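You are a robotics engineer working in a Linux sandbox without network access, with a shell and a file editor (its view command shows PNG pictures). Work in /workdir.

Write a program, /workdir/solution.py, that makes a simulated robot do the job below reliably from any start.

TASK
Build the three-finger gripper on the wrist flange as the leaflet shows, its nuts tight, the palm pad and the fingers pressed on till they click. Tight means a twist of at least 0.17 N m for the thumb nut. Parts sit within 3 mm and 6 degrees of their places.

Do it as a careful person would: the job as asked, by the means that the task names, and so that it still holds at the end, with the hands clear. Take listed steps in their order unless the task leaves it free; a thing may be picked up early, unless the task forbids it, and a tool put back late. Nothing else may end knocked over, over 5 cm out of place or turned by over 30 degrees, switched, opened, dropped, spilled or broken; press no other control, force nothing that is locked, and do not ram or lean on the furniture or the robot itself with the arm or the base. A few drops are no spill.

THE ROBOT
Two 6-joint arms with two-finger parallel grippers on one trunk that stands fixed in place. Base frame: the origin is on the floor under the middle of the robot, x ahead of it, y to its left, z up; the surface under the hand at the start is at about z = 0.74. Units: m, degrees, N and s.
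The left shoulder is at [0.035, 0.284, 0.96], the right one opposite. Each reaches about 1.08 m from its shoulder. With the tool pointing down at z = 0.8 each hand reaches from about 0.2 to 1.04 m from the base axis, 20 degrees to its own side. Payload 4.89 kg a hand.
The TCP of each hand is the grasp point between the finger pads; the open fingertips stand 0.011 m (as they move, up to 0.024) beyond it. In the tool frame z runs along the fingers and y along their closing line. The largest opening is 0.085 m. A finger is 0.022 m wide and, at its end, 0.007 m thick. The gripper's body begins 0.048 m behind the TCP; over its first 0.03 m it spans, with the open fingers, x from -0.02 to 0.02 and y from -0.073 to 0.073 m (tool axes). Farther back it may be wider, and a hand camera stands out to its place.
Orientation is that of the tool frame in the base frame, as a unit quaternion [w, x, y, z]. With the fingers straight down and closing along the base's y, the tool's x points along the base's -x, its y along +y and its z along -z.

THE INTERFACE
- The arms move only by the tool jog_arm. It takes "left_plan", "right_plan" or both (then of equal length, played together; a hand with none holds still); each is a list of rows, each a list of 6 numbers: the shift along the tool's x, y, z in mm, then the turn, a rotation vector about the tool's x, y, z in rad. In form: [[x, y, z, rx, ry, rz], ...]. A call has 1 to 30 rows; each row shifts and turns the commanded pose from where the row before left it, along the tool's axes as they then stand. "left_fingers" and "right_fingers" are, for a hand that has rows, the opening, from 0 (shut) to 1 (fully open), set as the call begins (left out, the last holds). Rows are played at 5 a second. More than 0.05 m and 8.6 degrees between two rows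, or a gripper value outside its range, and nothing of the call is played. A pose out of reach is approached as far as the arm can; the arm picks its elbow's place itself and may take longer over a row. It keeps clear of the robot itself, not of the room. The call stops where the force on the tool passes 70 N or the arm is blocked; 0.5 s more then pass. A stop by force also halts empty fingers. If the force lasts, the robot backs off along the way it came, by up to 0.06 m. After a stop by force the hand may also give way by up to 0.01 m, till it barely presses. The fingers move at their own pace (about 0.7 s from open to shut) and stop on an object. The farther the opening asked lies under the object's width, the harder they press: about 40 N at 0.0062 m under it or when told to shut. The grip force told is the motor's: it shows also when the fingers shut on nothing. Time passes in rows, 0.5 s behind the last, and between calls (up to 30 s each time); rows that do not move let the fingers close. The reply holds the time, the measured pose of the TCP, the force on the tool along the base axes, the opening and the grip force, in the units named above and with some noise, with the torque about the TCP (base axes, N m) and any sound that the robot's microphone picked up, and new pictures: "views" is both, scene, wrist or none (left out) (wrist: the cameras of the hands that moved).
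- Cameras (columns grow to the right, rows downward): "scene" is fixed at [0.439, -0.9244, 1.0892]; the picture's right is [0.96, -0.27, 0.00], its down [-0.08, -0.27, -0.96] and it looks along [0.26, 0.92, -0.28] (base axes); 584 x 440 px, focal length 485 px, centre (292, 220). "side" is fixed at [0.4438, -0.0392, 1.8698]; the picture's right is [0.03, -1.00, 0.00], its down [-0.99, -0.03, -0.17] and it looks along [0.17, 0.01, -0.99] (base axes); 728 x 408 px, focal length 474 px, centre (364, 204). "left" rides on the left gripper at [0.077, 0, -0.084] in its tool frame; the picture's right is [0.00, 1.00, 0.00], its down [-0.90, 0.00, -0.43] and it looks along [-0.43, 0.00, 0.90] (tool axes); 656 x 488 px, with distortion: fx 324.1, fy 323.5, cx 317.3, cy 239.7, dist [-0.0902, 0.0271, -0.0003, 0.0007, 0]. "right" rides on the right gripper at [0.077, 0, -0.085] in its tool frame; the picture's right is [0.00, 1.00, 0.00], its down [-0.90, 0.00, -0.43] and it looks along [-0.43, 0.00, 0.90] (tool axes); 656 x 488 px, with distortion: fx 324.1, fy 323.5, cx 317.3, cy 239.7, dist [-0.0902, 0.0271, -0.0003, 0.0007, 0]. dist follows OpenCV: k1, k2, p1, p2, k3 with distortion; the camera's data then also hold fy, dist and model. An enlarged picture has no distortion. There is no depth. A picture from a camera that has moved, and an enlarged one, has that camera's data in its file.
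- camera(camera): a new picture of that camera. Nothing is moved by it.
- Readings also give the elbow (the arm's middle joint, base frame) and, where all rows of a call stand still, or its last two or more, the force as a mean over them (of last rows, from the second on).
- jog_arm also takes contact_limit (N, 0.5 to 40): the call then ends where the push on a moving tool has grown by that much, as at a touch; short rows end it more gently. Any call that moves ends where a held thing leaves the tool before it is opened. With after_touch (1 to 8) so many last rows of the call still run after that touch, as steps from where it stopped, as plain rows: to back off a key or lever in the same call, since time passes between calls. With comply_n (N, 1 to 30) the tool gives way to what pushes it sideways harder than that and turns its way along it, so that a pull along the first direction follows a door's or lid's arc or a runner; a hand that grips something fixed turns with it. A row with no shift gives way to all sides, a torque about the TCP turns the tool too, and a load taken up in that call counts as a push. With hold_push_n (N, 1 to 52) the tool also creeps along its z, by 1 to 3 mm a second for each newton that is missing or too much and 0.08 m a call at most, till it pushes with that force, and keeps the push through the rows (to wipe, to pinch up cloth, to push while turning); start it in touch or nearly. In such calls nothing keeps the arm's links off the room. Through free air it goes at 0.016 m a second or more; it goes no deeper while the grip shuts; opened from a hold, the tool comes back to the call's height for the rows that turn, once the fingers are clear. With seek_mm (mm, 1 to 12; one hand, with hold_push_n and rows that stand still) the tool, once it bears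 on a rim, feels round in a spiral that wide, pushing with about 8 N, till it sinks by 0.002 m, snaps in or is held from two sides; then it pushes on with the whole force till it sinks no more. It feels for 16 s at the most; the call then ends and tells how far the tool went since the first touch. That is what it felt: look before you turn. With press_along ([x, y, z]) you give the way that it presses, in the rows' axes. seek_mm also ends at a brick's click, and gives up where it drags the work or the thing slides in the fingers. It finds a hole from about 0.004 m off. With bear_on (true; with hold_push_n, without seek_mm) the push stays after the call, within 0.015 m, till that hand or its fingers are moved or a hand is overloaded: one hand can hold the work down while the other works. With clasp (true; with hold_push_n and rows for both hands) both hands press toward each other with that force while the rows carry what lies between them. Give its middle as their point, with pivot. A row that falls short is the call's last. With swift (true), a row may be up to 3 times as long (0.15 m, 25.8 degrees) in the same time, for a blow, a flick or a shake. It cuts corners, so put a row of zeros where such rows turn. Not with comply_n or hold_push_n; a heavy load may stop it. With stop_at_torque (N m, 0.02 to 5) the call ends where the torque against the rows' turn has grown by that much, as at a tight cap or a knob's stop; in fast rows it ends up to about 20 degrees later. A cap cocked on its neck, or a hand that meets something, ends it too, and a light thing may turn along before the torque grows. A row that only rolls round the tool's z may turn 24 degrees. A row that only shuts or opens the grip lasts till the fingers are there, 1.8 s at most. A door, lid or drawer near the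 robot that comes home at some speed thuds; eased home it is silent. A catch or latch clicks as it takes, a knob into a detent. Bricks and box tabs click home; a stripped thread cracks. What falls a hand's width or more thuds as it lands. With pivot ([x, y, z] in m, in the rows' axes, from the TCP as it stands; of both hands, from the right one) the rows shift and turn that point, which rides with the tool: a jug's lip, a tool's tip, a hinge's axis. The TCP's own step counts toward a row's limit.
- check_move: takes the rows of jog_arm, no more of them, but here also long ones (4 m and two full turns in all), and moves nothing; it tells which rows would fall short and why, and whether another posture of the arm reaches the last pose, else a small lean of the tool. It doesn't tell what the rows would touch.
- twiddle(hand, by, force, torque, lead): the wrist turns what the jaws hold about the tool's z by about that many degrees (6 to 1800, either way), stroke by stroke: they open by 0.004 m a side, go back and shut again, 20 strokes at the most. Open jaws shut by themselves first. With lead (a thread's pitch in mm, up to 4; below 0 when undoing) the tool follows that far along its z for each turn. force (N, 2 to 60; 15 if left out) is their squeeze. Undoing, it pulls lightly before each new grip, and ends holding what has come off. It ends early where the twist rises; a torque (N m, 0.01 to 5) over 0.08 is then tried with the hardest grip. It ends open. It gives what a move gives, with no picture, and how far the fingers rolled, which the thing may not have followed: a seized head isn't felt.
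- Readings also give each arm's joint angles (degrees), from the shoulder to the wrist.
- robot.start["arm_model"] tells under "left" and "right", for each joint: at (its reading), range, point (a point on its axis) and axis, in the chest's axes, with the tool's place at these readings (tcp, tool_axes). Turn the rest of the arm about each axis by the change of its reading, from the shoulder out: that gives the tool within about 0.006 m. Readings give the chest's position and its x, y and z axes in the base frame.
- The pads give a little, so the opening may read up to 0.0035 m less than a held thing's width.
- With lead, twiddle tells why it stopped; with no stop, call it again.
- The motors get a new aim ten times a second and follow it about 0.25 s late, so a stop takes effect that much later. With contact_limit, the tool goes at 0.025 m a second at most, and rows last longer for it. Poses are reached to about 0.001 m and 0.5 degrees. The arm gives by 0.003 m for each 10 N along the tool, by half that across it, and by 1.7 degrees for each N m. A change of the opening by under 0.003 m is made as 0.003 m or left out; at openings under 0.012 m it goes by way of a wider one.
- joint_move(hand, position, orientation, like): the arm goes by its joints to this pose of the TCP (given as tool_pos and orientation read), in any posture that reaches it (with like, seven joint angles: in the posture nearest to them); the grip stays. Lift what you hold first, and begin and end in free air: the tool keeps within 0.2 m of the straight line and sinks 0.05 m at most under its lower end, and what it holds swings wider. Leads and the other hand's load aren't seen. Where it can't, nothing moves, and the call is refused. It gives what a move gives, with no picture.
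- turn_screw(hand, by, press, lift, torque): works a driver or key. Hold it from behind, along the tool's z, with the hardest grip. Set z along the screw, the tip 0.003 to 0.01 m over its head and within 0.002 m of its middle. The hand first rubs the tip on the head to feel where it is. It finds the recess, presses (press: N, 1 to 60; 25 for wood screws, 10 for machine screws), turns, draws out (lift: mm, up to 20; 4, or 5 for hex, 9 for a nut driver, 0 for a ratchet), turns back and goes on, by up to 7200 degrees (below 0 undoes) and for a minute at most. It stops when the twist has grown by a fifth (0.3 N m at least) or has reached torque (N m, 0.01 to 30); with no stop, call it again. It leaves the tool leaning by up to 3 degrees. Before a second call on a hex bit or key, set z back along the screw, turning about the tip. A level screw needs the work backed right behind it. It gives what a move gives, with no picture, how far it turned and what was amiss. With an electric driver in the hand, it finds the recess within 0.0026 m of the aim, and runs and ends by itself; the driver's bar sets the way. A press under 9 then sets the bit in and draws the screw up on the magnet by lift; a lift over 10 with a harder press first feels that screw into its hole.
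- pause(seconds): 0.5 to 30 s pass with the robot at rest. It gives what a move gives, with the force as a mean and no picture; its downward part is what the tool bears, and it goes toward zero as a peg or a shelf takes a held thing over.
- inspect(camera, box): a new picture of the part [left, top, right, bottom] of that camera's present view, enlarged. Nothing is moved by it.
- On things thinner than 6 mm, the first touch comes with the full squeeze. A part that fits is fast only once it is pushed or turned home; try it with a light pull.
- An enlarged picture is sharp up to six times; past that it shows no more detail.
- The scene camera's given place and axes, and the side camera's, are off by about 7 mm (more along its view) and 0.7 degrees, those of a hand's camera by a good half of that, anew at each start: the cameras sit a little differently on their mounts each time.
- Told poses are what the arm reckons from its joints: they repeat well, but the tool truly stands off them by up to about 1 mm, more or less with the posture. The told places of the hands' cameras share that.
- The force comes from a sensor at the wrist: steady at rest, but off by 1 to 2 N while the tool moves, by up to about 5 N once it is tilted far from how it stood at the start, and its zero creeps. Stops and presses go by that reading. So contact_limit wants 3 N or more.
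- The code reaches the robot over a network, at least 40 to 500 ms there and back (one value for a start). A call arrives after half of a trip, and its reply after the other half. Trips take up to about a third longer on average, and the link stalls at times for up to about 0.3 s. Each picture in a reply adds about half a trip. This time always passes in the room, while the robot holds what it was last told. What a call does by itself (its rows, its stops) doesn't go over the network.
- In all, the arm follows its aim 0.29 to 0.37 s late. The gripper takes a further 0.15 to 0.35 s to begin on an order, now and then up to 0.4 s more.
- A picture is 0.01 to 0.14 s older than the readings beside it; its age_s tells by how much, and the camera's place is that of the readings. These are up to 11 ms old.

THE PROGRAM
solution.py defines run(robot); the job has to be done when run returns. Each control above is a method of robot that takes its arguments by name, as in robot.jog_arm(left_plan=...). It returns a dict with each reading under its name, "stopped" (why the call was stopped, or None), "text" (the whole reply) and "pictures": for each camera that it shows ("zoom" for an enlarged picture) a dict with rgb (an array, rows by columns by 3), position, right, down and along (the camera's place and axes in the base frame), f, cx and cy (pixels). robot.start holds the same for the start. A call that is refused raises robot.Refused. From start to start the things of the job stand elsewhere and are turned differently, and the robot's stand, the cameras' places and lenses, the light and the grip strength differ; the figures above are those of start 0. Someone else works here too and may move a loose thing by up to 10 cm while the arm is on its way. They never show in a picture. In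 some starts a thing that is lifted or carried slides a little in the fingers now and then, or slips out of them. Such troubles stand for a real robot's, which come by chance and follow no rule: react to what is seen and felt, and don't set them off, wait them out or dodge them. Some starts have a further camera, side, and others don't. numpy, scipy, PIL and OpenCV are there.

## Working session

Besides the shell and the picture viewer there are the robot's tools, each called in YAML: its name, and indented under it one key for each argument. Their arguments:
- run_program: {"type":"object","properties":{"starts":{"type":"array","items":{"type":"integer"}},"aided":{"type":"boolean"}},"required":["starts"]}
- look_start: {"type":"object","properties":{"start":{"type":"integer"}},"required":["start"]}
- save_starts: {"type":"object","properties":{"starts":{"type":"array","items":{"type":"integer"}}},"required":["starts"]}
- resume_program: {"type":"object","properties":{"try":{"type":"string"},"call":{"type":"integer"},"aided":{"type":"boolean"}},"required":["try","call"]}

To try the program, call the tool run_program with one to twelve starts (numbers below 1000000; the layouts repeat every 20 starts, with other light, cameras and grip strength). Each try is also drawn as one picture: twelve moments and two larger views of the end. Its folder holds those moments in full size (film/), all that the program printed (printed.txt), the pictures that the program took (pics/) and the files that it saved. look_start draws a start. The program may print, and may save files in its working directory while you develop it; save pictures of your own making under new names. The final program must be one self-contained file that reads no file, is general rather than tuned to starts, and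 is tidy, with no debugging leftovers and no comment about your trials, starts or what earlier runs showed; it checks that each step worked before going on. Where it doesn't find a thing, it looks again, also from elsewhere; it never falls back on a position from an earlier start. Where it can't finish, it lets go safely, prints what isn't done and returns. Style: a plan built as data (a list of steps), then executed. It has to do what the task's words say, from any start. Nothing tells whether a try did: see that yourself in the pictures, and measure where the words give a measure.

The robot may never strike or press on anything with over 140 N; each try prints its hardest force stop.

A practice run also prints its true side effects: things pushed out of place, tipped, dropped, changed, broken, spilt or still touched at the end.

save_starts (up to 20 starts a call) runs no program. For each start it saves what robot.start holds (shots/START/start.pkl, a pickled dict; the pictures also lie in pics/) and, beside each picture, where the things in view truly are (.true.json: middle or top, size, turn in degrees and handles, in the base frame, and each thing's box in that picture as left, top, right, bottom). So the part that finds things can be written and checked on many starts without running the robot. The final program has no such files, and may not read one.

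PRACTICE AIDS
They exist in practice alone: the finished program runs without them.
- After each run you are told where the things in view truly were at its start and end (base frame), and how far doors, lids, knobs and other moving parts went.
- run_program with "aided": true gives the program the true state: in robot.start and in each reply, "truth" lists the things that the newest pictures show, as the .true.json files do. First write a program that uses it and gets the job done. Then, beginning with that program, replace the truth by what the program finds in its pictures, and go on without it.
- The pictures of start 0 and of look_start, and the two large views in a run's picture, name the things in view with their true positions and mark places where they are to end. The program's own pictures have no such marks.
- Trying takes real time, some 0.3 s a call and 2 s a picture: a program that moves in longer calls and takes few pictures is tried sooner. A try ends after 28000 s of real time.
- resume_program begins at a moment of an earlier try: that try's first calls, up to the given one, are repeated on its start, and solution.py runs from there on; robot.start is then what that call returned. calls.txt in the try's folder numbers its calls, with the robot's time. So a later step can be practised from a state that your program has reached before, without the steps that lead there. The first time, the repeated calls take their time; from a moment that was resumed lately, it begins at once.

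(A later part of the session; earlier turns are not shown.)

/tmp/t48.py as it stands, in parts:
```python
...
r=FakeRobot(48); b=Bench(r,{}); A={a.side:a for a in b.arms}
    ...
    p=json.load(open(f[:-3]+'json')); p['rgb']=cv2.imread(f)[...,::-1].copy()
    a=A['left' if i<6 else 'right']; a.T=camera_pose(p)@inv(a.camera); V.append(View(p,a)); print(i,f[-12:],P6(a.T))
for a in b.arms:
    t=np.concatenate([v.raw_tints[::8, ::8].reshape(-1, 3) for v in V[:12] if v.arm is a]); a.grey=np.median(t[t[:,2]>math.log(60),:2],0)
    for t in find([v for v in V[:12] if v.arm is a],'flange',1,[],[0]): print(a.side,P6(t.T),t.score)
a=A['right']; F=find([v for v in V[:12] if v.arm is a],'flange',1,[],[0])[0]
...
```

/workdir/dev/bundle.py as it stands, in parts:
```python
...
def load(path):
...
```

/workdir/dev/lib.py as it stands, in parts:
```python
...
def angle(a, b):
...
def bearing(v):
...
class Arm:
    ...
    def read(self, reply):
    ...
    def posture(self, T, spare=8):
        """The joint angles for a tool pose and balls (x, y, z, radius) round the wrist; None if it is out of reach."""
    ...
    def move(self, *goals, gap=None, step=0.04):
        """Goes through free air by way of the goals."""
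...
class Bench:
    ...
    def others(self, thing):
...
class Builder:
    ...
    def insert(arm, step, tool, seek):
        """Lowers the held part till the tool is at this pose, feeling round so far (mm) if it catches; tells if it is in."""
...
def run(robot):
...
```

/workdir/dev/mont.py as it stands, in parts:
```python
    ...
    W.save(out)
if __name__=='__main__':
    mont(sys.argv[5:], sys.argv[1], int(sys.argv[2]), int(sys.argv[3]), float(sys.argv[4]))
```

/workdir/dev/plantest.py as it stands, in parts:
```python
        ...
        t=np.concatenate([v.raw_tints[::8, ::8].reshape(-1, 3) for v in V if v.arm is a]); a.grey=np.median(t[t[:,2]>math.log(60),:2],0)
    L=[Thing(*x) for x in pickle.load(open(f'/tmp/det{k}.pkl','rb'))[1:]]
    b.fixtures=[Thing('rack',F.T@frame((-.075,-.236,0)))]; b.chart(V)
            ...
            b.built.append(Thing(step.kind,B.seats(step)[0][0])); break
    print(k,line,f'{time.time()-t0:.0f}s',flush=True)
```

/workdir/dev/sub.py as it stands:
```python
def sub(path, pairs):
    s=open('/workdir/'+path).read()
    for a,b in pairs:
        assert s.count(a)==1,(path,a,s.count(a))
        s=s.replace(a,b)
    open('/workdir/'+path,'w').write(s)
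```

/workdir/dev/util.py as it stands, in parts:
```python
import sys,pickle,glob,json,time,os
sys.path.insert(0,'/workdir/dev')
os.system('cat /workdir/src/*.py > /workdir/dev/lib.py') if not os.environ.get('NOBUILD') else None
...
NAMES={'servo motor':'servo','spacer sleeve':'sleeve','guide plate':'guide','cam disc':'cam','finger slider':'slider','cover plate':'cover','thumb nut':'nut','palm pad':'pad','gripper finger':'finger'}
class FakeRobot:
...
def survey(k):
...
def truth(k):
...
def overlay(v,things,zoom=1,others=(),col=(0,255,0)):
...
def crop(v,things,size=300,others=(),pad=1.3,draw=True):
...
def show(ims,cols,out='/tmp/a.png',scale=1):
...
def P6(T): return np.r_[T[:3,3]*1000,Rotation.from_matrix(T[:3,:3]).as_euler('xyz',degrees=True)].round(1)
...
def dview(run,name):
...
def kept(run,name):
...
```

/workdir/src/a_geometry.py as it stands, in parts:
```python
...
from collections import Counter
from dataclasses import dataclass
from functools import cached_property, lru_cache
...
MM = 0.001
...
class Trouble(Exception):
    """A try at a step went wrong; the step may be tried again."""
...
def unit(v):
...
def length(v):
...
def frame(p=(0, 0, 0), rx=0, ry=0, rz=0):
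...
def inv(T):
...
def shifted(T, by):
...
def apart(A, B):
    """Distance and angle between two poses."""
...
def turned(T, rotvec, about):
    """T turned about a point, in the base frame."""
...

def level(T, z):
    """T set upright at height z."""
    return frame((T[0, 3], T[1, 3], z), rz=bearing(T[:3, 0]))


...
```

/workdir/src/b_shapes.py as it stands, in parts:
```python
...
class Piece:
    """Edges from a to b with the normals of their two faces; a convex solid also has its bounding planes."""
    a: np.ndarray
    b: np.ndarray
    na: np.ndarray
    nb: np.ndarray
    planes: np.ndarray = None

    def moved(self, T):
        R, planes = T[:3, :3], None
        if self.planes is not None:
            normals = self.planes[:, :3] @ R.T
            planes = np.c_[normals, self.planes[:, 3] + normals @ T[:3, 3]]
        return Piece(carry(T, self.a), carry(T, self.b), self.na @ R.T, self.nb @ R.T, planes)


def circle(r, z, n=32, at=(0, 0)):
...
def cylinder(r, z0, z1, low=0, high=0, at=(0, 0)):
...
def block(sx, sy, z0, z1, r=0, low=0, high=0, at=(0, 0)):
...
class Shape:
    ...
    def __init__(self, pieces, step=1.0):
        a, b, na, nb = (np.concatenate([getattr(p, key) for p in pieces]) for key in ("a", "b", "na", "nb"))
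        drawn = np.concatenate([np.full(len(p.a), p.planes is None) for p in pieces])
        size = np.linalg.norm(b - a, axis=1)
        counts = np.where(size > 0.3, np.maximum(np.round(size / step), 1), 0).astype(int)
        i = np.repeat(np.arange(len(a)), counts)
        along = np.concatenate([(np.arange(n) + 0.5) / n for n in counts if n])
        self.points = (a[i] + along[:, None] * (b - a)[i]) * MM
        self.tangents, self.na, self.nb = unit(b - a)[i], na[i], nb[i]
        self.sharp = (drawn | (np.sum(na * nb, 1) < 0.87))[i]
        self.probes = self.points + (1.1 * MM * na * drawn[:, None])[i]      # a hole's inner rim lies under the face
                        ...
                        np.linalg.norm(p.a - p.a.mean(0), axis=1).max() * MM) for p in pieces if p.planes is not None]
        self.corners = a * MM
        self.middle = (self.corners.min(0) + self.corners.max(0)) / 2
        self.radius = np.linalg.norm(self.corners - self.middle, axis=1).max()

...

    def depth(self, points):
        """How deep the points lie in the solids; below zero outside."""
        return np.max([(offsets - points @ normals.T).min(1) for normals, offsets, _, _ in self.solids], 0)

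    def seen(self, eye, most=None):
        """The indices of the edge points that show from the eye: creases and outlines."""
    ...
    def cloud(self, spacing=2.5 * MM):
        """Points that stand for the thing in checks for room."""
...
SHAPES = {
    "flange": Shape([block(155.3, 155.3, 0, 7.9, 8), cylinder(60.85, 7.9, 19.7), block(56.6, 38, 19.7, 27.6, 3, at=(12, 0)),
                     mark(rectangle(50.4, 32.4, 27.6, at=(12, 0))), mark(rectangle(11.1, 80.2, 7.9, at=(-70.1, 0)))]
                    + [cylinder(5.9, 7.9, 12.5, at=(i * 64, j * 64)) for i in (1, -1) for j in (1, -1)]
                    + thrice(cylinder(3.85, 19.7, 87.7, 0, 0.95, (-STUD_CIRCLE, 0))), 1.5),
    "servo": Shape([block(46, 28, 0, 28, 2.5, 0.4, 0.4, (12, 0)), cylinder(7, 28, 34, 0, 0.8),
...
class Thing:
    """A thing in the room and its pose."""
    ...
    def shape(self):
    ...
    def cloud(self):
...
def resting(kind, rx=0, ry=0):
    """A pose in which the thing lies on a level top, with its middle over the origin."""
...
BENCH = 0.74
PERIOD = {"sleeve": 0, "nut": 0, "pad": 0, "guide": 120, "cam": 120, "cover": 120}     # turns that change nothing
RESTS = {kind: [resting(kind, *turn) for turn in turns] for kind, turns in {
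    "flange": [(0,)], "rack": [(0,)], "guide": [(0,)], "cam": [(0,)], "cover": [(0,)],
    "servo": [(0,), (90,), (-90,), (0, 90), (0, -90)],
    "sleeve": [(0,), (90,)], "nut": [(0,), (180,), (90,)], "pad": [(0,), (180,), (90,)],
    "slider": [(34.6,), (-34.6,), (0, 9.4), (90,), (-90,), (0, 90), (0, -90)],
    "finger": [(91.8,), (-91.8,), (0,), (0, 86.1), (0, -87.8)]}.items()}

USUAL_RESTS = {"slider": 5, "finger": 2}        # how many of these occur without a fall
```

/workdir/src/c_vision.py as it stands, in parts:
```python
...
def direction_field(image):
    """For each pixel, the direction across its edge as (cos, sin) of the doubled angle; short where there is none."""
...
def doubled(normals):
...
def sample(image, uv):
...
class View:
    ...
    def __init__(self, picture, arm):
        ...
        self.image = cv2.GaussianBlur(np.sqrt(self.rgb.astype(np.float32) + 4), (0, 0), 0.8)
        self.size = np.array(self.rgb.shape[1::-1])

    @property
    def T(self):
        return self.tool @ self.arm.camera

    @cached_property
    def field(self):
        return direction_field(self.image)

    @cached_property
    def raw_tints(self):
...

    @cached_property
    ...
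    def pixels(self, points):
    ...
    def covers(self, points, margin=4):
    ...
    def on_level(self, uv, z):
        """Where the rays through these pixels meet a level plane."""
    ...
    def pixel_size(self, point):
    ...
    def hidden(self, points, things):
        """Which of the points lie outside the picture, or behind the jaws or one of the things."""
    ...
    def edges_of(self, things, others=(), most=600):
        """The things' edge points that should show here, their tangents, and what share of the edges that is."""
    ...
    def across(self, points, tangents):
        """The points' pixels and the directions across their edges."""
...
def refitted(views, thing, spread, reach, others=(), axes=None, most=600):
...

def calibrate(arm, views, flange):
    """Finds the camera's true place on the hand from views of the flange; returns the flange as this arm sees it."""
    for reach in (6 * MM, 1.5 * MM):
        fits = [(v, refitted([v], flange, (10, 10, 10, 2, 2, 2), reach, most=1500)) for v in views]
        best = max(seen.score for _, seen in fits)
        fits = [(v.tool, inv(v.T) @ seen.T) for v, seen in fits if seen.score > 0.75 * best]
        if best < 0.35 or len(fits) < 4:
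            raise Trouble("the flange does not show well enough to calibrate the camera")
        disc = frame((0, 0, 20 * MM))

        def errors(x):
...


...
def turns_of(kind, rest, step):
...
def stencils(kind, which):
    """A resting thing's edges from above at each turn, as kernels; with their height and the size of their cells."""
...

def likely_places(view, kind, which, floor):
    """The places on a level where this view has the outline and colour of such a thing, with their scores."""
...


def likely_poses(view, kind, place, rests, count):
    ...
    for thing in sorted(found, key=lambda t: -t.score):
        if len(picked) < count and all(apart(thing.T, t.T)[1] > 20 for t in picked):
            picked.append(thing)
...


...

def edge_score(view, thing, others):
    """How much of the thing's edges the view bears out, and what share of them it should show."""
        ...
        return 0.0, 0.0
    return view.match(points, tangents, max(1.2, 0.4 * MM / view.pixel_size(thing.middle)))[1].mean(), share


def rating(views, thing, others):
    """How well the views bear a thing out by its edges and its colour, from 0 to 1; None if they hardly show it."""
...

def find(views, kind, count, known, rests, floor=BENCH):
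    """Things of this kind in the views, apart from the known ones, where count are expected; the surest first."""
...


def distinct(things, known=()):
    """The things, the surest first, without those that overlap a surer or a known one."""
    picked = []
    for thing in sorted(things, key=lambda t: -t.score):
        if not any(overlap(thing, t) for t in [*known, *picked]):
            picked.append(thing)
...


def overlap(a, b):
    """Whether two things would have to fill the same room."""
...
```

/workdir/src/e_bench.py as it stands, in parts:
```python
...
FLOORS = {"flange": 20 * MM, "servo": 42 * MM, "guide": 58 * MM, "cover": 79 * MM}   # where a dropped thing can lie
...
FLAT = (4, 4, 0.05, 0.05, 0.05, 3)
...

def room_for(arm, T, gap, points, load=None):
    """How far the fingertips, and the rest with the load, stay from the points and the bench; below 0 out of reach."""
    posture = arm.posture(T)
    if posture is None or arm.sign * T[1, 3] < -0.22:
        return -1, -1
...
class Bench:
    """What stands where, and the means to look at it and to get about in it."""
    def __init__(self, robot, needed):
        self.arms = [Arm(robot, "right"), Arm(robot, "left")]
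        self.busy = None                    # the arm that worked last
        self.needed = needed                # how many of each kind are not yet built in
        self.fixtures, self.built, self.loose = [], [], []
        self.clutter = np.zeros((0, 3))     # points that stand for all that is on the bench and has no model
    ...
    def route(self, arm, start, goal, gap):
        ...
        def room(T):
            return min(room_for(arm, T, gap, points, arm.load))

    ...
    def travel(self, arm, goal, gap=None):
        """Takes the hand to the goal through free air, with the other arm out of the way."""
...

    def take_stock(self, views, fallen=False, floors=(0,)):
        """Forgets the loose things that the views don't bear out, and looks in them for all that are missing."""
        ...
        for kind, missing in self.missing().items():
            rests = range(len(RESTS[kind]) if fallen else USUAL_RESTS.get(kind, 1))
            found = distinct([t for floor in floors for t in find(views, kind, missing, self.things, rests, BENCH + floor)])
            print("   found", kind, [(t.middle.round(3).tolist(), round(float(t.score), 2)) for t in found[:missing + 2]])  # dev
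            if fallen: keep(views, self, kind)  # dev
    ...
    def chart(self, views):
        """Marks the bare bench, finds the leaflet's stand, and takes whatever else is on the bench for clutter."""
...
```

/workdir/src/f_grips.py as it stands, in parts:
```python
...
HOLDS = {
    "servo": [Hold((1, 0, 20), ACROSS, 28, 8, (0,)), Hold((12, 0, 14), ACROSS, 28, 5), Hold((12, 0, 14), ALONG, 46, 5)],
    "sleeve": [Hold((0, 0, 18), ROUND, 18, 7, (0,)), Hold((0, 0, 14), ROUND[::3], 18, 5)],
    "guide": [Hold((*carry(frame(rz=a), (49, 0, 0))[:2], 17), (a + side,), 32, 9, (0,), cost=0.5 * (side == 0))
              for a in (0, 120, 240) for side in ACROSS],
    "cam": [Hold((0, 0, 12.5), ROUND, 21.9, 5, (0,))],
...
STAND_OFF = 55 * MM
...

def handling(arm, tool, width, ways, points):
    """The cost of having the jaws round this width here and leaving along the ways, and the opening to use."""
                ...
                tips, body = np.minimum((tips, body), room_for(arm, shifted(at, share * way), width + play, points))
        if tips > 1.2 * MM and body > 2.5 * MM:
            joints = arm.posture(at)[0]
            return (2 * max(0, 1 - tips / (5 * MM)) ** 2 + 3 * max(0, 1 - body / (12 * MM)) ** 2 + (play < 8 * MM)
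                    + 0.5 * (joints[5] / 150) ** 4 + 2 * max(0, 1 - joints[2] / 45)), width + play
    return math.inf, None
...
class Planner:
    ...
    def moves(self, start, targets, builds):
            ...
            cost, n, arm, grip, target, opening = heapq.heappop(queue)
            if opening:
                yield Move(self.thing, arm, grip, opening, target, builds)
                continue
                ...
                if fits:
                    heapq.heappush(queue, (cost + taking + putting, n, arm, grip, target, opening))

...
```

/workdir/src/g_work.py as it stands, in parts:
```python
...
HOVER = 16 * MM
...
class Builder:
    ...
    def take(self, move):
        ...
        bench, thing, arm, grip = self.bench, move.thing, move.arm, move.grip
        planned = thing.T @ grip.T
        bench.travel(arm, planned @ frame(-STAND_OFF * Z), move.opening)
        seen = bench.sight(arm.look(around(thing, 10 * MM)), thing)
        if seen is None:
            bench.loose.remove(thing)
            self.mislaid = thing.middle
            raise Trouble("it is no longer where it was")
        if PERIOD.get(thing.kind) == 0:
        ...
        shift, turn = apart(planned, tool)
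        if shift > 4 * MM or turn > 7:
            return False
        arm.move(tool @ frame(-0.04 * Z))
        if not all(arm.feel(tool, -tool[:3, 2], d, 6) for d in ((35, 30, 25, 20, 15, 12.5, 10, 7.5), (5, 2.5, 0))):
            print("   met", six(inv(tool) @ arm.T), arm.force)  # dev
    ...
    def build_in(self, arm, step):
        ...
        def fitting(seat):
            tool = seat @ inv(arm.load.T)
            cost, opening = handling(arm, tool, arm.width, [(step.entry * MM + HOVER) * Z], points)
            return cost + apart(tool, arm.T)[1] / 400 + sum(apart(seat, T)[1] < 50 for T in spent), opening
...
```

```bash
cd /workdir; cp -r src /tmp/src_v020; python3 - <<'E'
import sys; sys.path.insert(0,'dev')
from sub import sub
s=open('src/c_vision.py').read()
a=s.index('def likely_places('); b=s.index('def edge_score(')
new='''def hits_in(view, kind, which, floor):
    """The places on a level where this view has the outline and colour of such a thing, as rows of x, y, z, score."""
    height, cell, kernels = stencils(kind, which)
    corners = view.on_level(view.size * np.array([[0, 0], [0, 1], [1, 0], [1, 1]]), floor + height)
    x, y = (np.arange(corners[:, i].min(), corners[:, i].max(), cell) for i in (0, 1))
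    grid = np.dstack([*np.meshgrid(x, y), np.full((len(y), len(x)), floor + height)])
    uv, inside, n = view.pixels(grid), view.covers(grid), len(kernels[0]) // 2
    soft = cv2.GaussianBlur(view.image, (0, 0), 0.5 * cell / view.pixel_size(grid[inside].mean(0)))
    field = direction_field(sample(soft, uv)) * (inside * sample(view.novel, uv))[..., None]
    coloured = cv2.blur(sample(view.coloured(kind), uv) * inside, (n, n))
    busy = cv2.blur(np.linalg.norm(field, axis=2), (2 * n, 2 * n))
    score = np.zeros(inside.shape, np.float32)
    for rows, columns in find_objects(label((coloured > 0.12) & (busy > 0.03) & inside)[0]):
        box = tuple(slice(max(s.start - n, 0), s.stop + n) for s in (rows, columns))
        for kernel in kernels:
            match = sum(cv2.filter2D(field[box][..., c], -1, kernel[..., c], borderType=cv2.BORDER_CONSTANT) for c in (0, 1))
            score[box] = np.maximum(score[box], match * np.minimum(coloured[box] / 0.3, 1))
    peaks = (score == cv2.dilate(score, np.ones((n + 1, n + 1)))) & (score > 0.15) & inside
    return np.c_[grid[peaks] - height * Z, score[peaks]]


def likely_places(views, kind, known, rests, floors=(BENCH,)):
    """Places where such a thing may lie, each with a view that shows it; first those that the views agree on best."""
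    radius, hits, places = SHAPES[kind].radius, {}, []
    for view in views:
        view.discount(known)
        rows = np.concatenate([hits_in(view, kind, which, floor) for which in rests for floor in floors])
        hits[view] = rows[~view.hidden(rows[:, :3] + 14 * MM * Z, known)]
    for view, rows in hits.items():
        for *place, score in rows:
            place = np.array(place)
            scores = [np.max(h[:, 3] * np.exp(-np.sum((h[:, :3] - place) ** 2, 1) / (8 * MM) ** 2), initial=0)
                      for v, h in hits.items() if v is view or v.covers(place, radius / v.pixel_size(place))]
            places.append((score + np.mean(scores), place, view))
    picked = []
    for _, place, view in sorted(places, key=lambda p: -p[0]):
        near = [v for p, v in picked if length(v.pixels(place) - v.pixels(p)) * v.pixel_size(p) < radius / 2]
        if len(picked) < 40 and view not in near and len(near) < 2:
            picked.append((place, view))
    return picked


def likely_poses(view, kind, place, rests, count):
    """The ways of lying near this place, in one of these rests at any turn, that best explain the view."""
    radius = SHAPES[kind].radius
    cell = max(1.1 * MM, radius / 32)
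    shifts = lattice(0.55 * radius, 0.55 * radius, 0, cell)
    found = [slid([view], Thing(kind, frame(place, rz=turn) @ rest), shifts, cell)
             for rest in rests for turn in turns_of(kind, rest, 7.5)]
    picked = []
    for thing in sorted(found, key=lambda t: -t.score):
        if len(picked) < count and all(apart(thing.T, t.T)[1] > 20 for t in picked):
            picked.append(thing)
    return picked


def likely_slips(view, held, pinch):
    """For each swing between the jaws, the held thing slid to where it best explains the view."""
    R = view.tool[:3, :3]
    shifts = (lattice(9 * MM, 0, 9 * MM, MM) + 4 * MM * Z) @ R.T
    return [slid([view], Thing(held.kind, turned(held.T, math.radians(turn) * R[:, 1], pinch)), shifts, 0.6 * MM)
            for turn in (0, -4, 4, -8, 8, -13, 13, -18, 18, -24, 24, -31, 31, -39, 39)]


'''
s=s[:a]+new+s[b:]
a=s.index('def find('); b=s.index('def distinct(')
new='''def identified(views, view, kind, place, rests, count, known):
    """The thing near this place that the views bear out best, from so many first guesses in the one view."""
    guesses = [refitted([view], t, (4, 4, 3, 7, 7, 6), 3 * MM, known, most=300)
               for t in likely_poses(view, kind, place, rests, count)]
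    found = []
    for thing in sorted(guesses, key=lambda t: -t.score)[:count // 2]:
        along = np.arange(-24, 25, 1.5)[:, None] * MM * unit(thing.middle - view.T[:3, 3])
        deeper = slid([v for v in views if v is not view], thing, along, 1.5 * MM)
        for guess in [thing] + [deeper] * (length(deeper.middle - thing.middle) > 5 * MM):
            for reach in (5 * MM, 2 * MM):
                guess = refitted(views, guess, (4, 4, 4, 5, 5, 6), reach, known, most=300)
            if guess.cloud()[:, 2].min() > BENCH - 12 * MM and not any(overlap(guess, t) for t in known):
                found.append(Thing(kind, guess.T, rating(views, guess, known) or 0))
    return max(found, key=lambda t: t.score, default=Thing(kind, frame(place) @ rests[0]))


def find(views, kind, count, known, rests, floors=(BENCH,)):
    """What may be things of this kind, apart from the known ones, where count are expected; the surest first."""
    found = []
    for place, view in likely_places(views, kind, known, rests, floors):
        sure = [t for t in found if t.score > 0.62]
        if len(found) < 3 * count + 5 and not any(length((t.middle - place)[:2]) < t.shape.radius / 2 for t in sure):
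            found.append(identified(views, view, kind, place, [RESTS[kind][which] for which in rests], 4, known))
    return distinct(found)


'''
s=s[:a]+new+s[b:]
open('src/c_vision.py','w').write(s)
sub('src/c_vision.py',[
('''        self.size = np.array(self.rgb.shape[1::-1])
''','''        self.size = np.array(self.rgb.shape[1::-1])
        self.novel = np.ones(self.rgb.shape[:2], np.float32)        # 0 where the edges of known things run
        self.softened = {}
'''),
('''    @cached_property
    def raw_tints''','''    def soft_field(self, blur):
        """The directions of the edges that no known thing explains, blurred by so many pixels."""
        blur = max(round(2 * blur) / 2, 0.5)
        if blur not in self.softened:
            self.softened[blur] = cv2.GaussianBlur(self.field * self.novel[..., None], (0, 0), blur)
        return self.softened[blur]

    def discount(self, known):
        """Leaves the edges of the known things out of the search for others."""
        self.novel[:], self.softened = 1, {}
        for thing in known:
            if self.covers(thing.cloud()).any():
                radius = round(1.2 * MM / self.pixel_size(thing.middle))
                for u, v in self.pixels(self.edges_of([thing], [t for t in known if t is not thing], None)[0]):
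                    cv2.circle(self.novel, (round(u), round(v)), radius, 0, -1)

    @cached_property
    def raw_tints'''),
('''def calibrate(arm, views, flange):
    """Finds the camera's true place on the hand from views of the flange; returns the flange as this arm sees it."""
    for reach in (6 * MM, 1.5 * MM):
        fits = [(v, refitted([v], flange, (10, 10, 10, 2, 2, 2), reach, most=1500)) for v in views]
        best = max(seen.score for _, seen in fits)
        fits = [(v.tool, inv(v.T) @ seen.T) for v, seen in fits if seen.score > 0.75 * best]
        if best < 0.35 or len(fits) < 4:
            raise Trouble("the flange does not show well enough to calibrate the camera")
        disc = frame((0, 0, 20 * MM))
''','''def slid(views, thing, shifts, blur):
    """The thing moved by that one of the shifts at which its edges run most like the views' edges, with its score."""
    scores = -1e-3 * np.linalg.norm(shifts, axis=1)
    for view in views:
        points, tangents, share = view.edges_of([thing], (), 200)
        if len(points) > 20:
            uv, normals = view.across(points, tangents)
            gains = (view.pixels(points + MM * np.eye(3)[:, None]) - uv).reshape(3, -1) / MM
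            field = sample(view.soft_field(blur / view.pixel_size(thing.middle)), uv + (shifts @ gains).reshape(-1, *uv.shape))
            scores += field.reshape(len(shifts), -1) @ doubled(normals).ravel().astype(np.float32) * share / len(points)
    return Thing(thing.kind, shifted(thing.T, shifts[scores.argmax()]), scores.max())


def calibrate(arm, views, flange):
    """Finds the camera's true place on the hand from views of the flange; returns the flange as this arm sees it."""
    disc = frame((0, 0, 20 * MM))
    for span, reach in ((0.03, 5 * MM), (0.012, 3 * MM), (0, 1.5 * MM)):
        fits = [(v, refitted([v], slid([v], flange, lattice(span, span, 0, 1.5 * MM), 2 * MM), (10, 10, 10, 2, 2, 2), reach,
                             most=1500)) for v in views]
        best = max((seen.score for _, seen in fits), default=0)
        print("   calibration", arm.side, [round(float(t.score), 2) for _, t in fits])  # dev
        fits = [(v.tool, inv(v.T) @ seen.T) for v, seen in fits if seen.score > 0.75 * best]
        if best < 0.35 or len(fits) < 4 and not span:
            raise Trouble("the flange does not show well enough to calibrate the camera")
'''),
('''def distinct(things, known=()):
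    """The things, the surest first, without those that overlap a surer or a known one."""''','''def distinct(things):
    """The things, the surest first, without those that overlap a surer one."""'''),
('for t in [*known, *picked]):','for t in picked):'),
])
sub('src/a_geometry.py',[('''def level(T, z):''','''def lattice(x, y, z, step):
    """Points this far apart that reach x, y and z to either side of the origin."""
    return np.reshape(np.meshgrid(*[np.arange(-round(r / step), round(r / step) + 1) * step for r in (x, y, z)]), (3, -1)).T


def level(T, z):''')])
sub('src/b_shapes.py',[('''USUAL_RESTS =''','''TILTS = {kind: [resting(kind, rx, ry) for ry in ([0] if PERIOD.get(kind) == 0 else range(-90, 91, 18))
                for rx in np.linspace(-180, 180, round(20 * math.cos(math.radians(ry))) or 1, endpoint=False)
                if rx >= 0 or PERIOD.get(kind) != 0 or rx == -180] for kind in RESTS}     # all ways of leaning
USUAL_RESTS =''')])
E
grep -n "likely_poses\|find(\|FLOORS\|distinct(" src/*.py
```

```text
src/c_vision.py:289:def likely_poses(view, kind, place, rests, count):
src/c_vision.py:354:               for t in likely_poses(view, kind, place, rests, count)]
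src/c_vision.py:367:def find(views, kind, count, known, rests, floors=(BENCH,)):
src/c_vision.py:374:    return distinct(found)
src/c_vision.py:377:def distinct(things):
src/e_bench.py:10:FLOORS = {"flange": 20 * MM, "servo": 42 * MM, "guide": 58 * MM, "cover": 79 * MM}   # where a dropped thing can lie
src/e_bench.py:161:            flanges = [t for arm in self.arms for t in find([v for v in views if v.arm is arm], "flange", 1, [], [0])]
src/e_bench.py:174:                         for t in find(views, "rack", 1, self.things, [0])[:1] if t.score > 0.42]
src/e_bench.py:189:            found = distinct([t for floor in floors for t in find(views, kind, missing, self.things, rests, BENCH + floor)])
src/e_bench.py:215:                guesses = likely_poses(view, thing.kind, place, range(len(RESTS[thing.kind])), 4)
src/e_bench.py:245:            self.take_stock(views, True, [0] + [FLOORS[t.kind] for t in self.built if t.kind in FLOORS])
```

```bash
cd /workdir; python3 - <<'E'
import sys; sys.path.insert(0,'dev')
from sub import sub
s=open('src/c_vision.py').read()
a=s.index('def find('); b=s.index('def distinct(')
new='''def find(views, kind, count, known, fallen=False, height=0.0):
    """What may be things of this kind, apart from the known ones, where count are expected; the surest first.

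    A fallen thing is looked for at any lean, and up to this height over the bench.
    """
    rests = range(len(RESTS[kind]) if fallen else USUAL_RESTS.get(kind, 1))
    places, found = likely_places(views, kind, known, rests, BENCH + np.arange(0, height + MM, 0.014)), []
    rounds = [([RESTS[kind][which] for which in rests], 4, 3 * count + 5, 0.62), (leanings(kind), 12, count + 3, 0.76)]
    for poses, guesses, tries, sure in rounds[:1 + fallen]:
        if sum(t.score > sure for t in distinct(found)) < count:
            unsettled = ((place, view) for place, view in places
                         if not any(t.score > sure and length((t.middle - place)[:2]) < t.shape.radius / 2 for t in found))
            for place, view in itertools.islice(unsettled, tries):
                found.append(identified(views, view, kind, place, poses, guesses, known))
    return distinct([t for t in found if t.score > 0.3])


'''
s=s[:a]+new+s[b:]
open('src/c_vision.py','w').write(s)
sub('src/c_vision.py',[('def likely_places(views, kind, known, rests, floors=(BENCH,)):','def likely_places(views, kind, known, rests, floors):')])
s=open('src/b_shapes.py').read()
a=s.index('TILTS = {'); b=s.index('USUAL_RESTS =')
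s=s[:a]+s[b:]
s=s.replace('''for kind, turns in {''','''for kind, turns in {''').replace('''"finger": [(91.8,), (-91.8,), (0,), (0, 86.1), (0, -87.8)]}.items()}

USUAL''','''"finger": [(91.8,), (-91.8,), (0,), (0, 86.1), (0, -87.8)]}.items()}
USUAL''')
s+='''

def leanings(kind):
    """Poses like the rests, at all leans."""
    if PERIOD.get(kind) == 0:
        return [resting(kind, rx) for rx in range(0, 181, 15)]
    return [resting(kind, rx, ry) for ry in range(-90, 91, 18)
            for rx in np.linspace(0, 360, round(20 * math.cos(math.radians(ry))) or 1, endpoint=False)]
'''
open('src/b_shapes.py','w').write(s)
sub('src/e_bench.py',[
('''FLOORS = {"flange": 20 * MM, "servo": 42 * MM, "guide": 58 * MM, "cover": 79 * MM}   # where a dropped thing can lie
''',''),
('"flange", 1, [], [0])]','"flange", 1, [])]'),
('self.things, [0])[:1]','self.things)[:1]'),
('def take_stock(self, views, fallen=False, floors=(0,)):','def take_stock(self, views, fallen=False, height=0.0):'),
('''            rests = range(len(RESTS[kind]) if fallen else USUAL_RESTS.get(kind, 1))
            found = distinct([t for floor in floors for t in find(views, kind, missing, self.things, rests, BENCH + floor)])
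''','''            found = find(views, kind, missing, self.things, fallen, height)
'''),
('''                guesses = likely_poses(view, thing.kind, place, range(len(RESTS[thing.kind])), 4)''','''                view.discount(others)
                guesses = likely_poses(view, thing.kind, place, RESTS[thing.kind], 4)'''),
('''self.take_stock(views, True, [0] + [FLOORS[t.kind] for t in self.built if t.kind in FLOORS])''','''self.take_stock(views, True, 0.09)'''),
# routing
('''def room_for(arm, T, gap, points, load=None):''','''def room_for(arm, T, gap, points, load=None, spare=8):'''),
('''    posture = arm.posture(T)
    if posture is None or''','''    posture = arm.posture(T, spare)
    if posture is None or'''),
('return min(room_for(arm, T, gap, points, arm.load))','return min(room_for(arm, T, gap, points, arm.load, 4))'),
('''        self.busy = None                    # the arm that worked last
''','''        self.busy = None                    # the arm that worked last
        self.failed = []                    # arms and tool poses with which a pick went wrong
'''),
])
sub('src/f_grips.py',[
('def handling(arm, tool, width, ways, points):','def handling(arm, tool, width, ways, points, least=1.2 * MM):'),
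('if tips > 1.2 * MM and body > 2.5 * MM:','if tips > least and body > 2 * least:'),
('+ 2 * max(0, 1 - joints[2] / 45)), width + play','+ 2 * max(0, 1 - joints[2] / 45, joints[2] / 15 - 9.7)), width + play'),
('''            if opening:
                putting''','''            failures = sum(a is arm and np.less(apart(T, start @ grip.T), (0.02, 20)).all() for a, T in self.bench.failed)
            if opening and failures < 2:
                putting'''),
('(cost + taking + putting, n,','(cost + taking + putting + failures, n,'),
])
sub('src/g_work.py',[
('''        planned = thing.T @ grip.T
        bench.travel(arm, planned @ frame(-STAND_OFF * Z), move.opening)
''','''        planned = thing.T @ grip.T
        bench.failed.append((arm, planned))
        bench.travel(arm, planned @ frame(-STAND_OFF * Z), move.opening)
'''),
('''        if shift > 4 * MM or turn > 7:
            return False
''','''        if shift > 4 * MM or turn > 7:
            bench.failed.pop()
            return False
'''),
('''        bench.loose.remove(thing)
        arm.move(shifted(arm.aim, bench.rise''','''        bench.loose.remove(thing)
        bench.failed.pop()
        arm.move(shifted(arm.aim, bench.rise'''),
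('[(step.entry * MM + HOVER) * Z], points)','[(step.entry * MM + HOVER) * Z], points, 0.5 * MM)'),
])
E
cat > dev/det.py <<'E'
import sys; sys.path.insert(0,'/workdir/dev')
from util import *
FL=pickle.load(open('/tmp/flanges.pkl','rb'))
def prepared(k):
    A,V=survey(k); Ts=[FL[k,s] for s in A if abs(bearing(FL[k,s][:3,0]))<10]
    p=np.mean([T[:3,3] for T in Ts],0); p[2]=BENCH; F=Thing('flange',frame(p))
    for s,a in A.items():
        v=max([v for v in V if v.arm is a],key=lambda v:v.edges_of([F])[2])
        t=refitted([v],F,(10,10,10,.01,.01,.01),8*MM)
        a.camera=shifted(a.camera,v.tool[:3,:3].T@(F.middle-t.middle))
        t=np.concatenate([v.raw_tints[::8, ::8].reshape(-1, 3) for v in V if v.arm is a]); a.grey=np.median(t[t[:,2]>math.log(60),:2],0)
    return A,V,F
if __name__=='__main__':
  for k in map(int,sys.argv[1:]):
    A,V,F=prepared(k); tr=truth(k); t0=time.time(); line=''
    fl=[t for a in A.values() for t in find([v for v in V if v.arm is a],'flange',1,[])]; fl.sort(key=lambda t:-t.score)
    line+=f'fla {fl[0].score:.2f}:{length(fl[0].middle-F.middle)*1e3:.0f},{apart(fl[0].T,F.T)[1]:.0f}'
    b=Bench(FakeRobot(k),{}); b.built=[F]; r=find(V,'rack',1,b.things)[:1]; line+=f' rack {r[0].score:.2f}'
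    b.fixtures=[refitted(V, Thing("rack", level(t.T, BENCH)), FLAT, 4 * MM) for t in r]; b.chart(V); known=b.things
    for kind,n in [('guide',1),('cover',1),('cam',1),('slider',3),('servo',1),('finger',3),('pad',1),('nut',3),('sleeve',3)]:
        f=find(V,kind,n,known); out=[]
        for t in f:
            d=min([(length(np.array(a['centre'])-t.middle)*1000,abs(a['tilt']-angle(t.T[:3,2],Z))) for a in tr if NAMES[a['name']]==kind],default=(99,0))
            out.append(f'{t.score:.2f}'[1:]+(f'!{d[0]:.0f},{d[1]:.0f}' if d[0]>7 or d[1]>12 else ''))
        line+=f' {kind[:3]} '+' '.join(out[:n])+'|'+''.join(o[:3] for o in out[n:n+1])
        known+=f[:n]
    print(k,line,f'{time.time()-t0:.0f}s',flush=True); pickle.dump([(t.kind,t.T,t.score) for t in [F,b.fixtures[0]]+[t for t in known if t.kind in HOLDS]],open(f'/tmp/det{k}.pkl','wb'))
E
dev/build.sh dev/harness.py; export NOBUILD=1
cat > /tmp/t50.py <<'E'
import sys; sys.path.insert(0,'/workdir/dev')
from util import *
V,(fx,bu,lo)=kept('020_start50','s006'); known=fx+bu+lo; t0=time.time()
for p,v in likely_places(V,'servo',known,range(5),BENCH+np.arange(0,.09,.014))[:8]: print(p*1000,V.index(v))
print(time.time()-t0)
for t in find(V,'servo',1,known,True,0.09): print(P6(t.T),t.score)
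print(time.time()-t0)
V,(fx,bu,lo)=kept('020_start44','s026'); known=fx+bu+lo; t0=time.time()
f=find(V,'sleeve',1,known,True)
for t in f: print(P6(t.T),t.score)
print(time.time()-t0); show([overlay(v,f) for v in V],2)
E
python3 /tmp/t50.py & 
python3 - <<'E'
src=open('/tmp/t48.py').read().split("ims=[]")[0].replace(",[],[0])",",[])").replace("; print(i,f[-12:],P6(a.T))","")
exec(src); t0=time.time()
print(P6(calibrate(a,V[12:],F).T),time.time()-t0)
E
wait
```

```text
right [629.9 -56.3 736.9  -0.    0.    0.1] 0.8648197170718485
right [1026.8  -85.8  738.4    4.9   -1.4  -95.4] 0.41700387640230907
left [624.9 -63.9 741.2  -0.8   0.2  -0.3] 0.7709857777666042
left [1024.6   74.4  764.2   -0.3   -3.3  -12.2] 0.4119092123293259
left [1023.8  -90.2  744.6   -4.6    1.9 -110.8] 0.3006811931000869
   calibration right [0.86, 0.81, 0.79, 0.82, 0.72, 0.79, 0.8]
   calibration right [0.86, 0.81, 0.79, 0.82, 0.72, 0.79, 0.8]
   calibration right [0.86, 0.81, 0.79, 0.82, 0.72, 0.79, 0.8]
[624.6 -60.4 739.8  -0.1   0.1   0.2] 1.8891575336456299
[689.07 -93.49 782.  ] 2
[581.02  81.55 768.  ] 0
[572.39  87.92 768.  ] 2
[540.55 256.49 740.  ] 0
[431.91  31.28 782.  ] 2
[714.3  -23.65 824.  ] 2
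[ 634.94 -146.59  740.  ] 2
[785.88  58.71 740.  ] 1
76.72003054618835
[ 580.4  107.9  786.3 -135.2  -78.6 -133.7] 0.5240388412297448
[539.  251.4 774.9 -23.1 -61.1 -83.4] 0.43802002291787906
[723.5 -27.8 824.4   2.7  12.6 -51.1] 0.35661751194467156
[ 689.6 -110.5  793.2   41.3   32.6  -58.4] 0.34751271421502267
[ 561.2  265.1  759.7 -115.5    7.8   86.1] 0.3419142819228794
[ 642.8 -152.1  742.9    2.6   13.   -72. ] 0.3081069369917463
214.07575678825378
[697.3 544.8 752.9 103.1  -1.3 -90.5] 0.822713794451593
[631.4 276.2 738.2   0.4  -0.   -0.5] 0.8106245054137963
[749.9 385.7 744.9  84.5  -0.9  -0.7] 0.7294230274894821
[723.3 619.5 750.6  90.   -0.4  57.7] 0.7062513981903622
[665.4 501.4 752.1  94.3  -1.  109.5] 0.5628124506238594
[709.9 433.3 778.5 100.6   1.6 -50.4] 0.550742943625762
[480.8 348.3 737.5   6.6   5.6  13.2] 0.45468968153802114
3.5230705738067627
```

View /tmp/a.png

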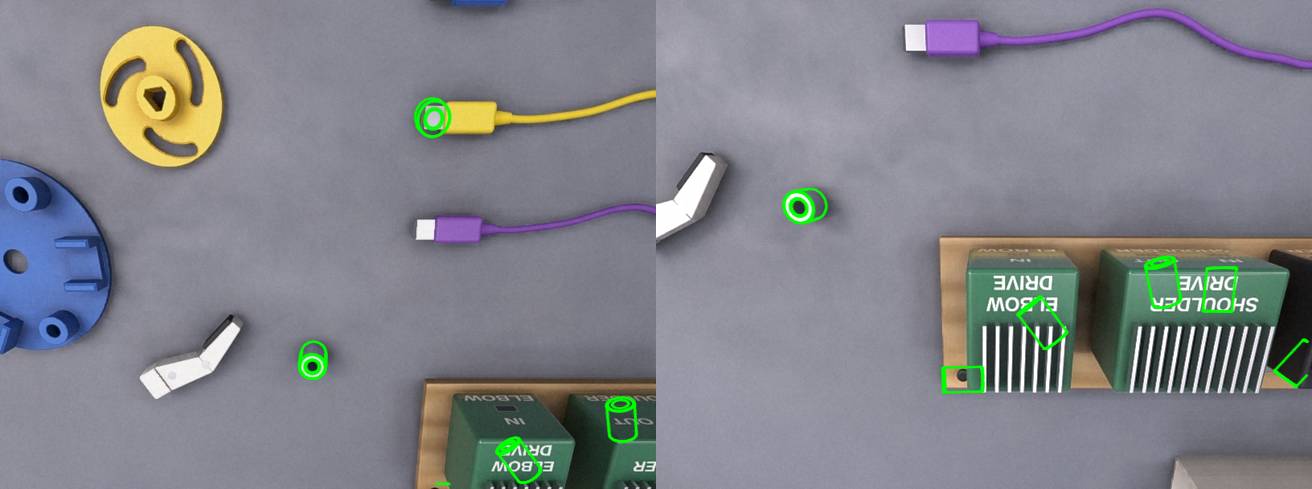

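```bash
cd /workdir; export NOBUILD=1; cat > /tmp/t50b.py <<'E'
import sys; sys.path.insert(0,'/workdir/dev')
from util import *
V,(fx,bu,lo)=kept('020_start50','s006'); known=fx+bu+lo; t0=time.time()
for v in V: v.discount(known)
print(time.time()-t0)
import cProfile
cProfile.run("[hits_in(V[0],'servo',w,.768) for w in range(5)]",'/tmp/prof')
import pstats; pstats.Stats('/tmp/prof').sort_stats('tottime').print_stats(4)
cProfile.run("G=likely_poses(V[0],'servo',np.array([.581,.0815,.768]),RESTS['servo'],6)",'/tmp/prof')
pstats.Stats('/tmp/prof').sort_stats('tottime').print_stats(5)
ims=[]
for g in G:
    r=refitted([V[0]],g,(4,4,3,7,7,6),3*MM,known,most=300); q=r
    for reach in (5*MM,2*MM): q=refitted(V,q,(4,4,4,5,5,6),reach,known,most=300)
    print(P6(g.T),round(g.score,2),round(r.score,2),P6(q.T),rating(V,q,known),[t.kind for t in known if overlap(q,t)]); ims+=[crop(v,[q],200,known) for v in V]
show(ims,6)
E
python3 /tmp/t50b.py | grep -v "^$"
```

```text
0.19440793991088867
Fri Dec 25 01:32:15 2026    /tmp/prof
         45818 function calls (45817 primitive calls) in 3.019 seconds
   Ordered by: internal time
   List reduced from 159 to 4 due to restriction <4>
   ncalls  tottime  percall  cumtime  percall filename:lineno(function)
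     4032    2.845    0.001    2.845    0.001 {filter2D}
        5    0.038    0.008    3.019    0.604 /workdir/dev/lib.py:636(hits_in)
     2683    0.034    0.000    0.034    0.000 {method 'reduce' of 'numpy.ufunc' objects}
     2016    0.010    0.000    2.859    0.001 {built-in method builtins.sum}
Fri Dec 25 01:32:16 2026    /tmp/prof
         191962 function calls in 0.639 seconds
   Ordered by: internal time
   List reduced from 162 to 5 due to restriction <5>
   ncalls  tottime  percall  cumtime  percall filename:lineno(function)
      240    0.245    0.001    0.245    0.001 {remap}
      240    0.076    0.000    0.624    0.003 /workdir/dev/lib.py:562(slid)
    11107    0.069    0.000    0.069    0.000 {method 'reduce' of 'numpy.ufunc' objects}
      480    0.062    0.000    0.137    0.000 /workdir/dev/lib.py:232(hides)
     1456    0.018    0.000    0.018    0.000 {method 'astype' of 'numpy.ndarray' objects}
[567.9  97.3 782.  -90.    0.  -97.5] 0.33 0.67 [567.8  97.  779.8 -88.4   3.9 -95.9] 0.6522902388575126 ['flange']
[564.7  72.4 782.   90.    0.   82.5] 0.31 0.69 [565.5  73.3 777.8  88.2  -4.3  84.3] 0.6465435286521904 ['flange']
[595.1  92.8 782.   90.    0.  -97.5] 0.3 0.61 [595.7  93.7 780.8  91.8   3.3 -96. ] 0.629585022818353 ['flange']
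[577.7  89.8 779.   90.  -90.    0. ] 0.29 0.49 [ 578.    95.9  781.1 -172.7  -79.3  -96.4] 0.48782502212173984 []
[578.3  76.2 768.    0.    0.   82.5] 0.28 0.69 [578.9  67.7 771.4  -1.9  18.5  83. ] 0.8010395273979632 ['flange']
[591.9  69.  782.  -90.    0.   82.5] 0.28 0.62 [593.1  69.7 778.4 -91.2  -4.6  83.8] 0.5858809029647635 ['flange']<sys>:0: UserWarning: Gimbal lock detected. Setting third angle to zero since it is not possible to uniquely determine all angles.
```

View /tmp/a.png

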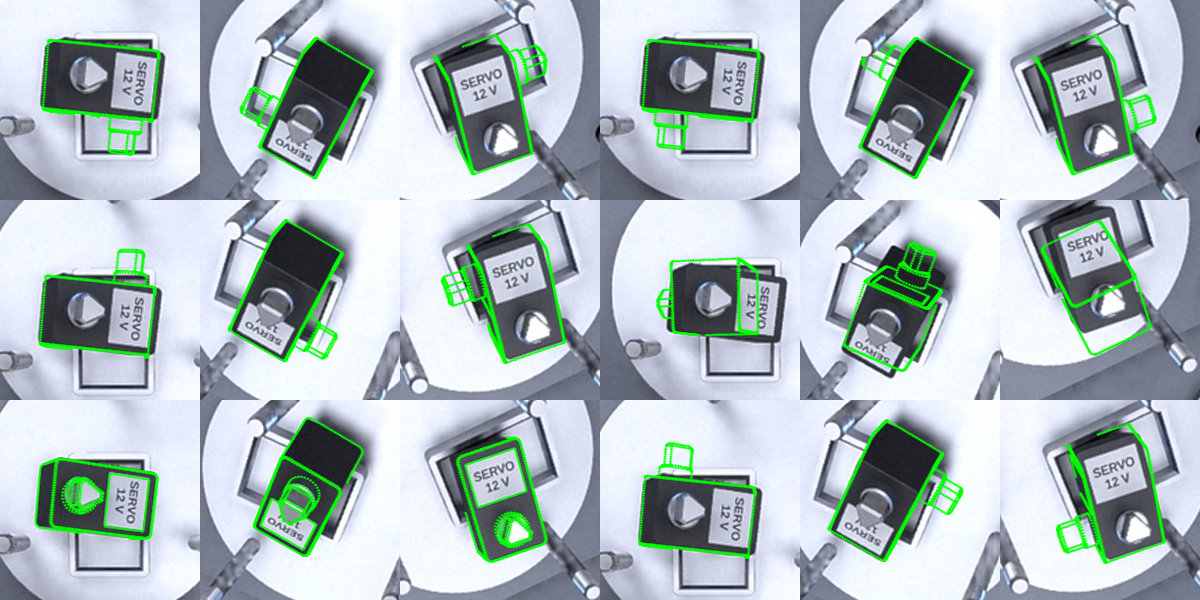

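```bash
cd /workdir; python3 - <<'E'
import sys; sys.path.insert(0,'dev')
from sub import sub
sub('src/b_shapes.py',[
('''    planes: np.ndarray = None
''','''    planes: np.ndarray = None
    hollow: bool = False
'''),
('''    def depth(self, points):
        """How deep the points lie in the solids; below zero outside."""
        return np.max([(offsets - points @ normals.T).min(1) for normals, offsets, _, _ in self.solids], 0)
''','''    def depth(self, points):
        """How deep the points lie in the thing; below zero outside."""
        return np.max([(planes[:, 3] * MM - points @ planes[:, :3].T).min(1) for planes in self.bodies], 0)
'''),
('''        self.corners = a * MM
''','''        self.bodies = [p.planes for p in pieces if p.planes is not None and not p.hollow]
        self.corners = a * MM
'''),
('''cylinder(60.85, 7.9, 19.7), block(56.6, 38, 19.7, 27.6, 3, at=(12, 0)),
''','''cylinder(60.85, 7.9, 19.7),
                     replace(block(56.6, 38, 19.7, 27.6, 3, at=(12, 0)), hollow=True),
'''),
])
sub('src/a_geometry.py',[('from dataclasses import dataclass','from dataclasses import dataclass, replace')])
sub('src/c_vision.py',[
('''    return view.match(points, tangents, max(1.2, 0.4 * MM / view.pixel_size(thing.middle)))[1].mean(), share
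''','''    offset, weight, _ = view.match(points, tangents, max(1.2, 0.4 * MM / view.pixel_size(thing.middle)))
    uv, normals = view.across(points, tangents)
    alike = np.sum(unit(sample(view.field, (uv + offset[:, None] * normals)[None])[0]) * doubled(normals), 1)
    return np.mean(weight * np.clip(1.4 * alike, 0, 1)), share
'''),
('4, 3 * count + 5, 0.62), (leanings(kind), 12,','8 if fallen else 4, 3 * count + 5, 0.6),\n              (leanings(kind), 14,'),
])
E
cat > /tmp/sc.py <<'E'
import sys; sys.path.insert(0,'/workdir/dev')
from util import *
from collections import defaultdict
R=defaultdict(list)
for run in ('020_start40','020_start43','020_start45','020_start46','020_start49','020_start51'):
    for f in sorted(glob.glob(f'/workdir/runs/{run}/d*.pkl')):
        n=os.path.basename(f)[:-4]; tag=n[5:]
        if 'stack' in tag: continue
        v,th,ot=dview(run,n); t=th[0]; ot=[o for o in ot if length(o.middle-t.middle)>1e-4]
        p,tg,_=v.edges_of([t],ot,400)
        if len(p)<15: continue
        old=v.match(p,tg,max(1.2,.4*MM/v.pixel_size(t.middle)))[1].mean()
        R[tag].append((old,edge_score(v,t,ot)[0]))
for k,a in sorted(R.items()):
    a=np.array(a); a=a[a[:,0]>.45]; print(k,len(a),'old',a[:,0].min().round(2),a[:,0].mean().round(2),'new',a[:,1].min().round(2),a[:,1].mean().round(2))
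E
dev/build.sh dev/harness.py; export NOBUILD=1; python3 /tmp/t50.py 2>&1 | tail -14 & python3 /tmp/sc.py; wait
```

```text
built_cam 6 old 0.69 0.82 new 0.69 0.81
built_cover 6 old 0.89 0.9 new 0.88 0.9
built_finger 17 old 0.74 0.8 new 0.69 0.76
built_guide 6 old 0.77 0.82 new 0.76 0.81
built_nut 18 old 0.79 0.85 new 0.73 0.79
built_pad 6 old 0.66 0.69 new 0.64 0.68
built_servo 6 old 0.77 0.81 new 0.75 0.78
built_sleeve 18 old 0.76 0.84 new 0.73 0.81
built_slider 18 old 0.69 0.78 new 0.66 0.74
load_cam 6 old 0.83 0.88 new 0.82 0.86
load_cover 7 old 0.88 0.89 new 0.86 0.87
load_finger 44 old 0.79 0.84 new 0.72 0.79
load_guide 7 old 0.63 0.77 new 0.6 0.75
load_nut 21 old 0.9 0.93 new 0.75 0.78
load_pad 7 old 0.77 0.85 new 0.72 0.8
load_servo 6 old 0.89 0.93 new 0.83 0.87
load_sleeve 18 old 0.8 0.91 new 0.72 0.83
load_slider 26 old 0.76 0.89 new 0.69 0.86
sight_cam 6 old 0.83 0.88 new 0.83 0.88
sight_cover 7 old 0.89 0.92 new 0.89 0.91
sight_finger 48 old 0.8 0.87 new 0.74 0.84
sight_guide 7 old 0.8 0.83 new 0.79 0.82
sight_nut 20 old 0.8 0.87 new 0.69 0.8
sight_pad 8 old 0.73 0.85 new 0.71 0.84
sight_servo 6 old 0.87 0.92 new 0.85 0.9
sight_sleeve 23 old 0.84 0.88 new 0.83 0.87
sight_slider 25 old 0.78 0.87 new 0.75 0.85
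[785.88  58.71 740.  ] 1
57.47128105163574
[579.1  76.5 797.6 178.5  18.   83.1] 0.7920996970970668
[ 540.   262.9  747.3   16.8  -83.5 -105.3] 0.378324365122683
[ 689.6 -110.5  793.2   41.3   32.6  -58.4] 0.3295321727684745
172.18104648590088
[631.4 276.2 738.2   0.4  -0.   -0.5] 0.7963750073085064
[749.9 385.7 744.9  84.5  -0.9  -0.7] 0.6764908426340042
[723.3 619.5 750.6  90.   -0.4  57.7] 0.6448727065914478
[670.1 555.5 743.8  81.3   0.9  88.9] 0.6312520158810923
[480.8 348.3 737.5   6.6   5.6  13.2] 0.3968673788312634
[709.5 432.3 740.8   5.6  -2.2   1.2] 0.3720091790942569
[665.4 501.4 752.1  94.3  -1.  109.5] 0.3624295148046405
3.688098192214966
```

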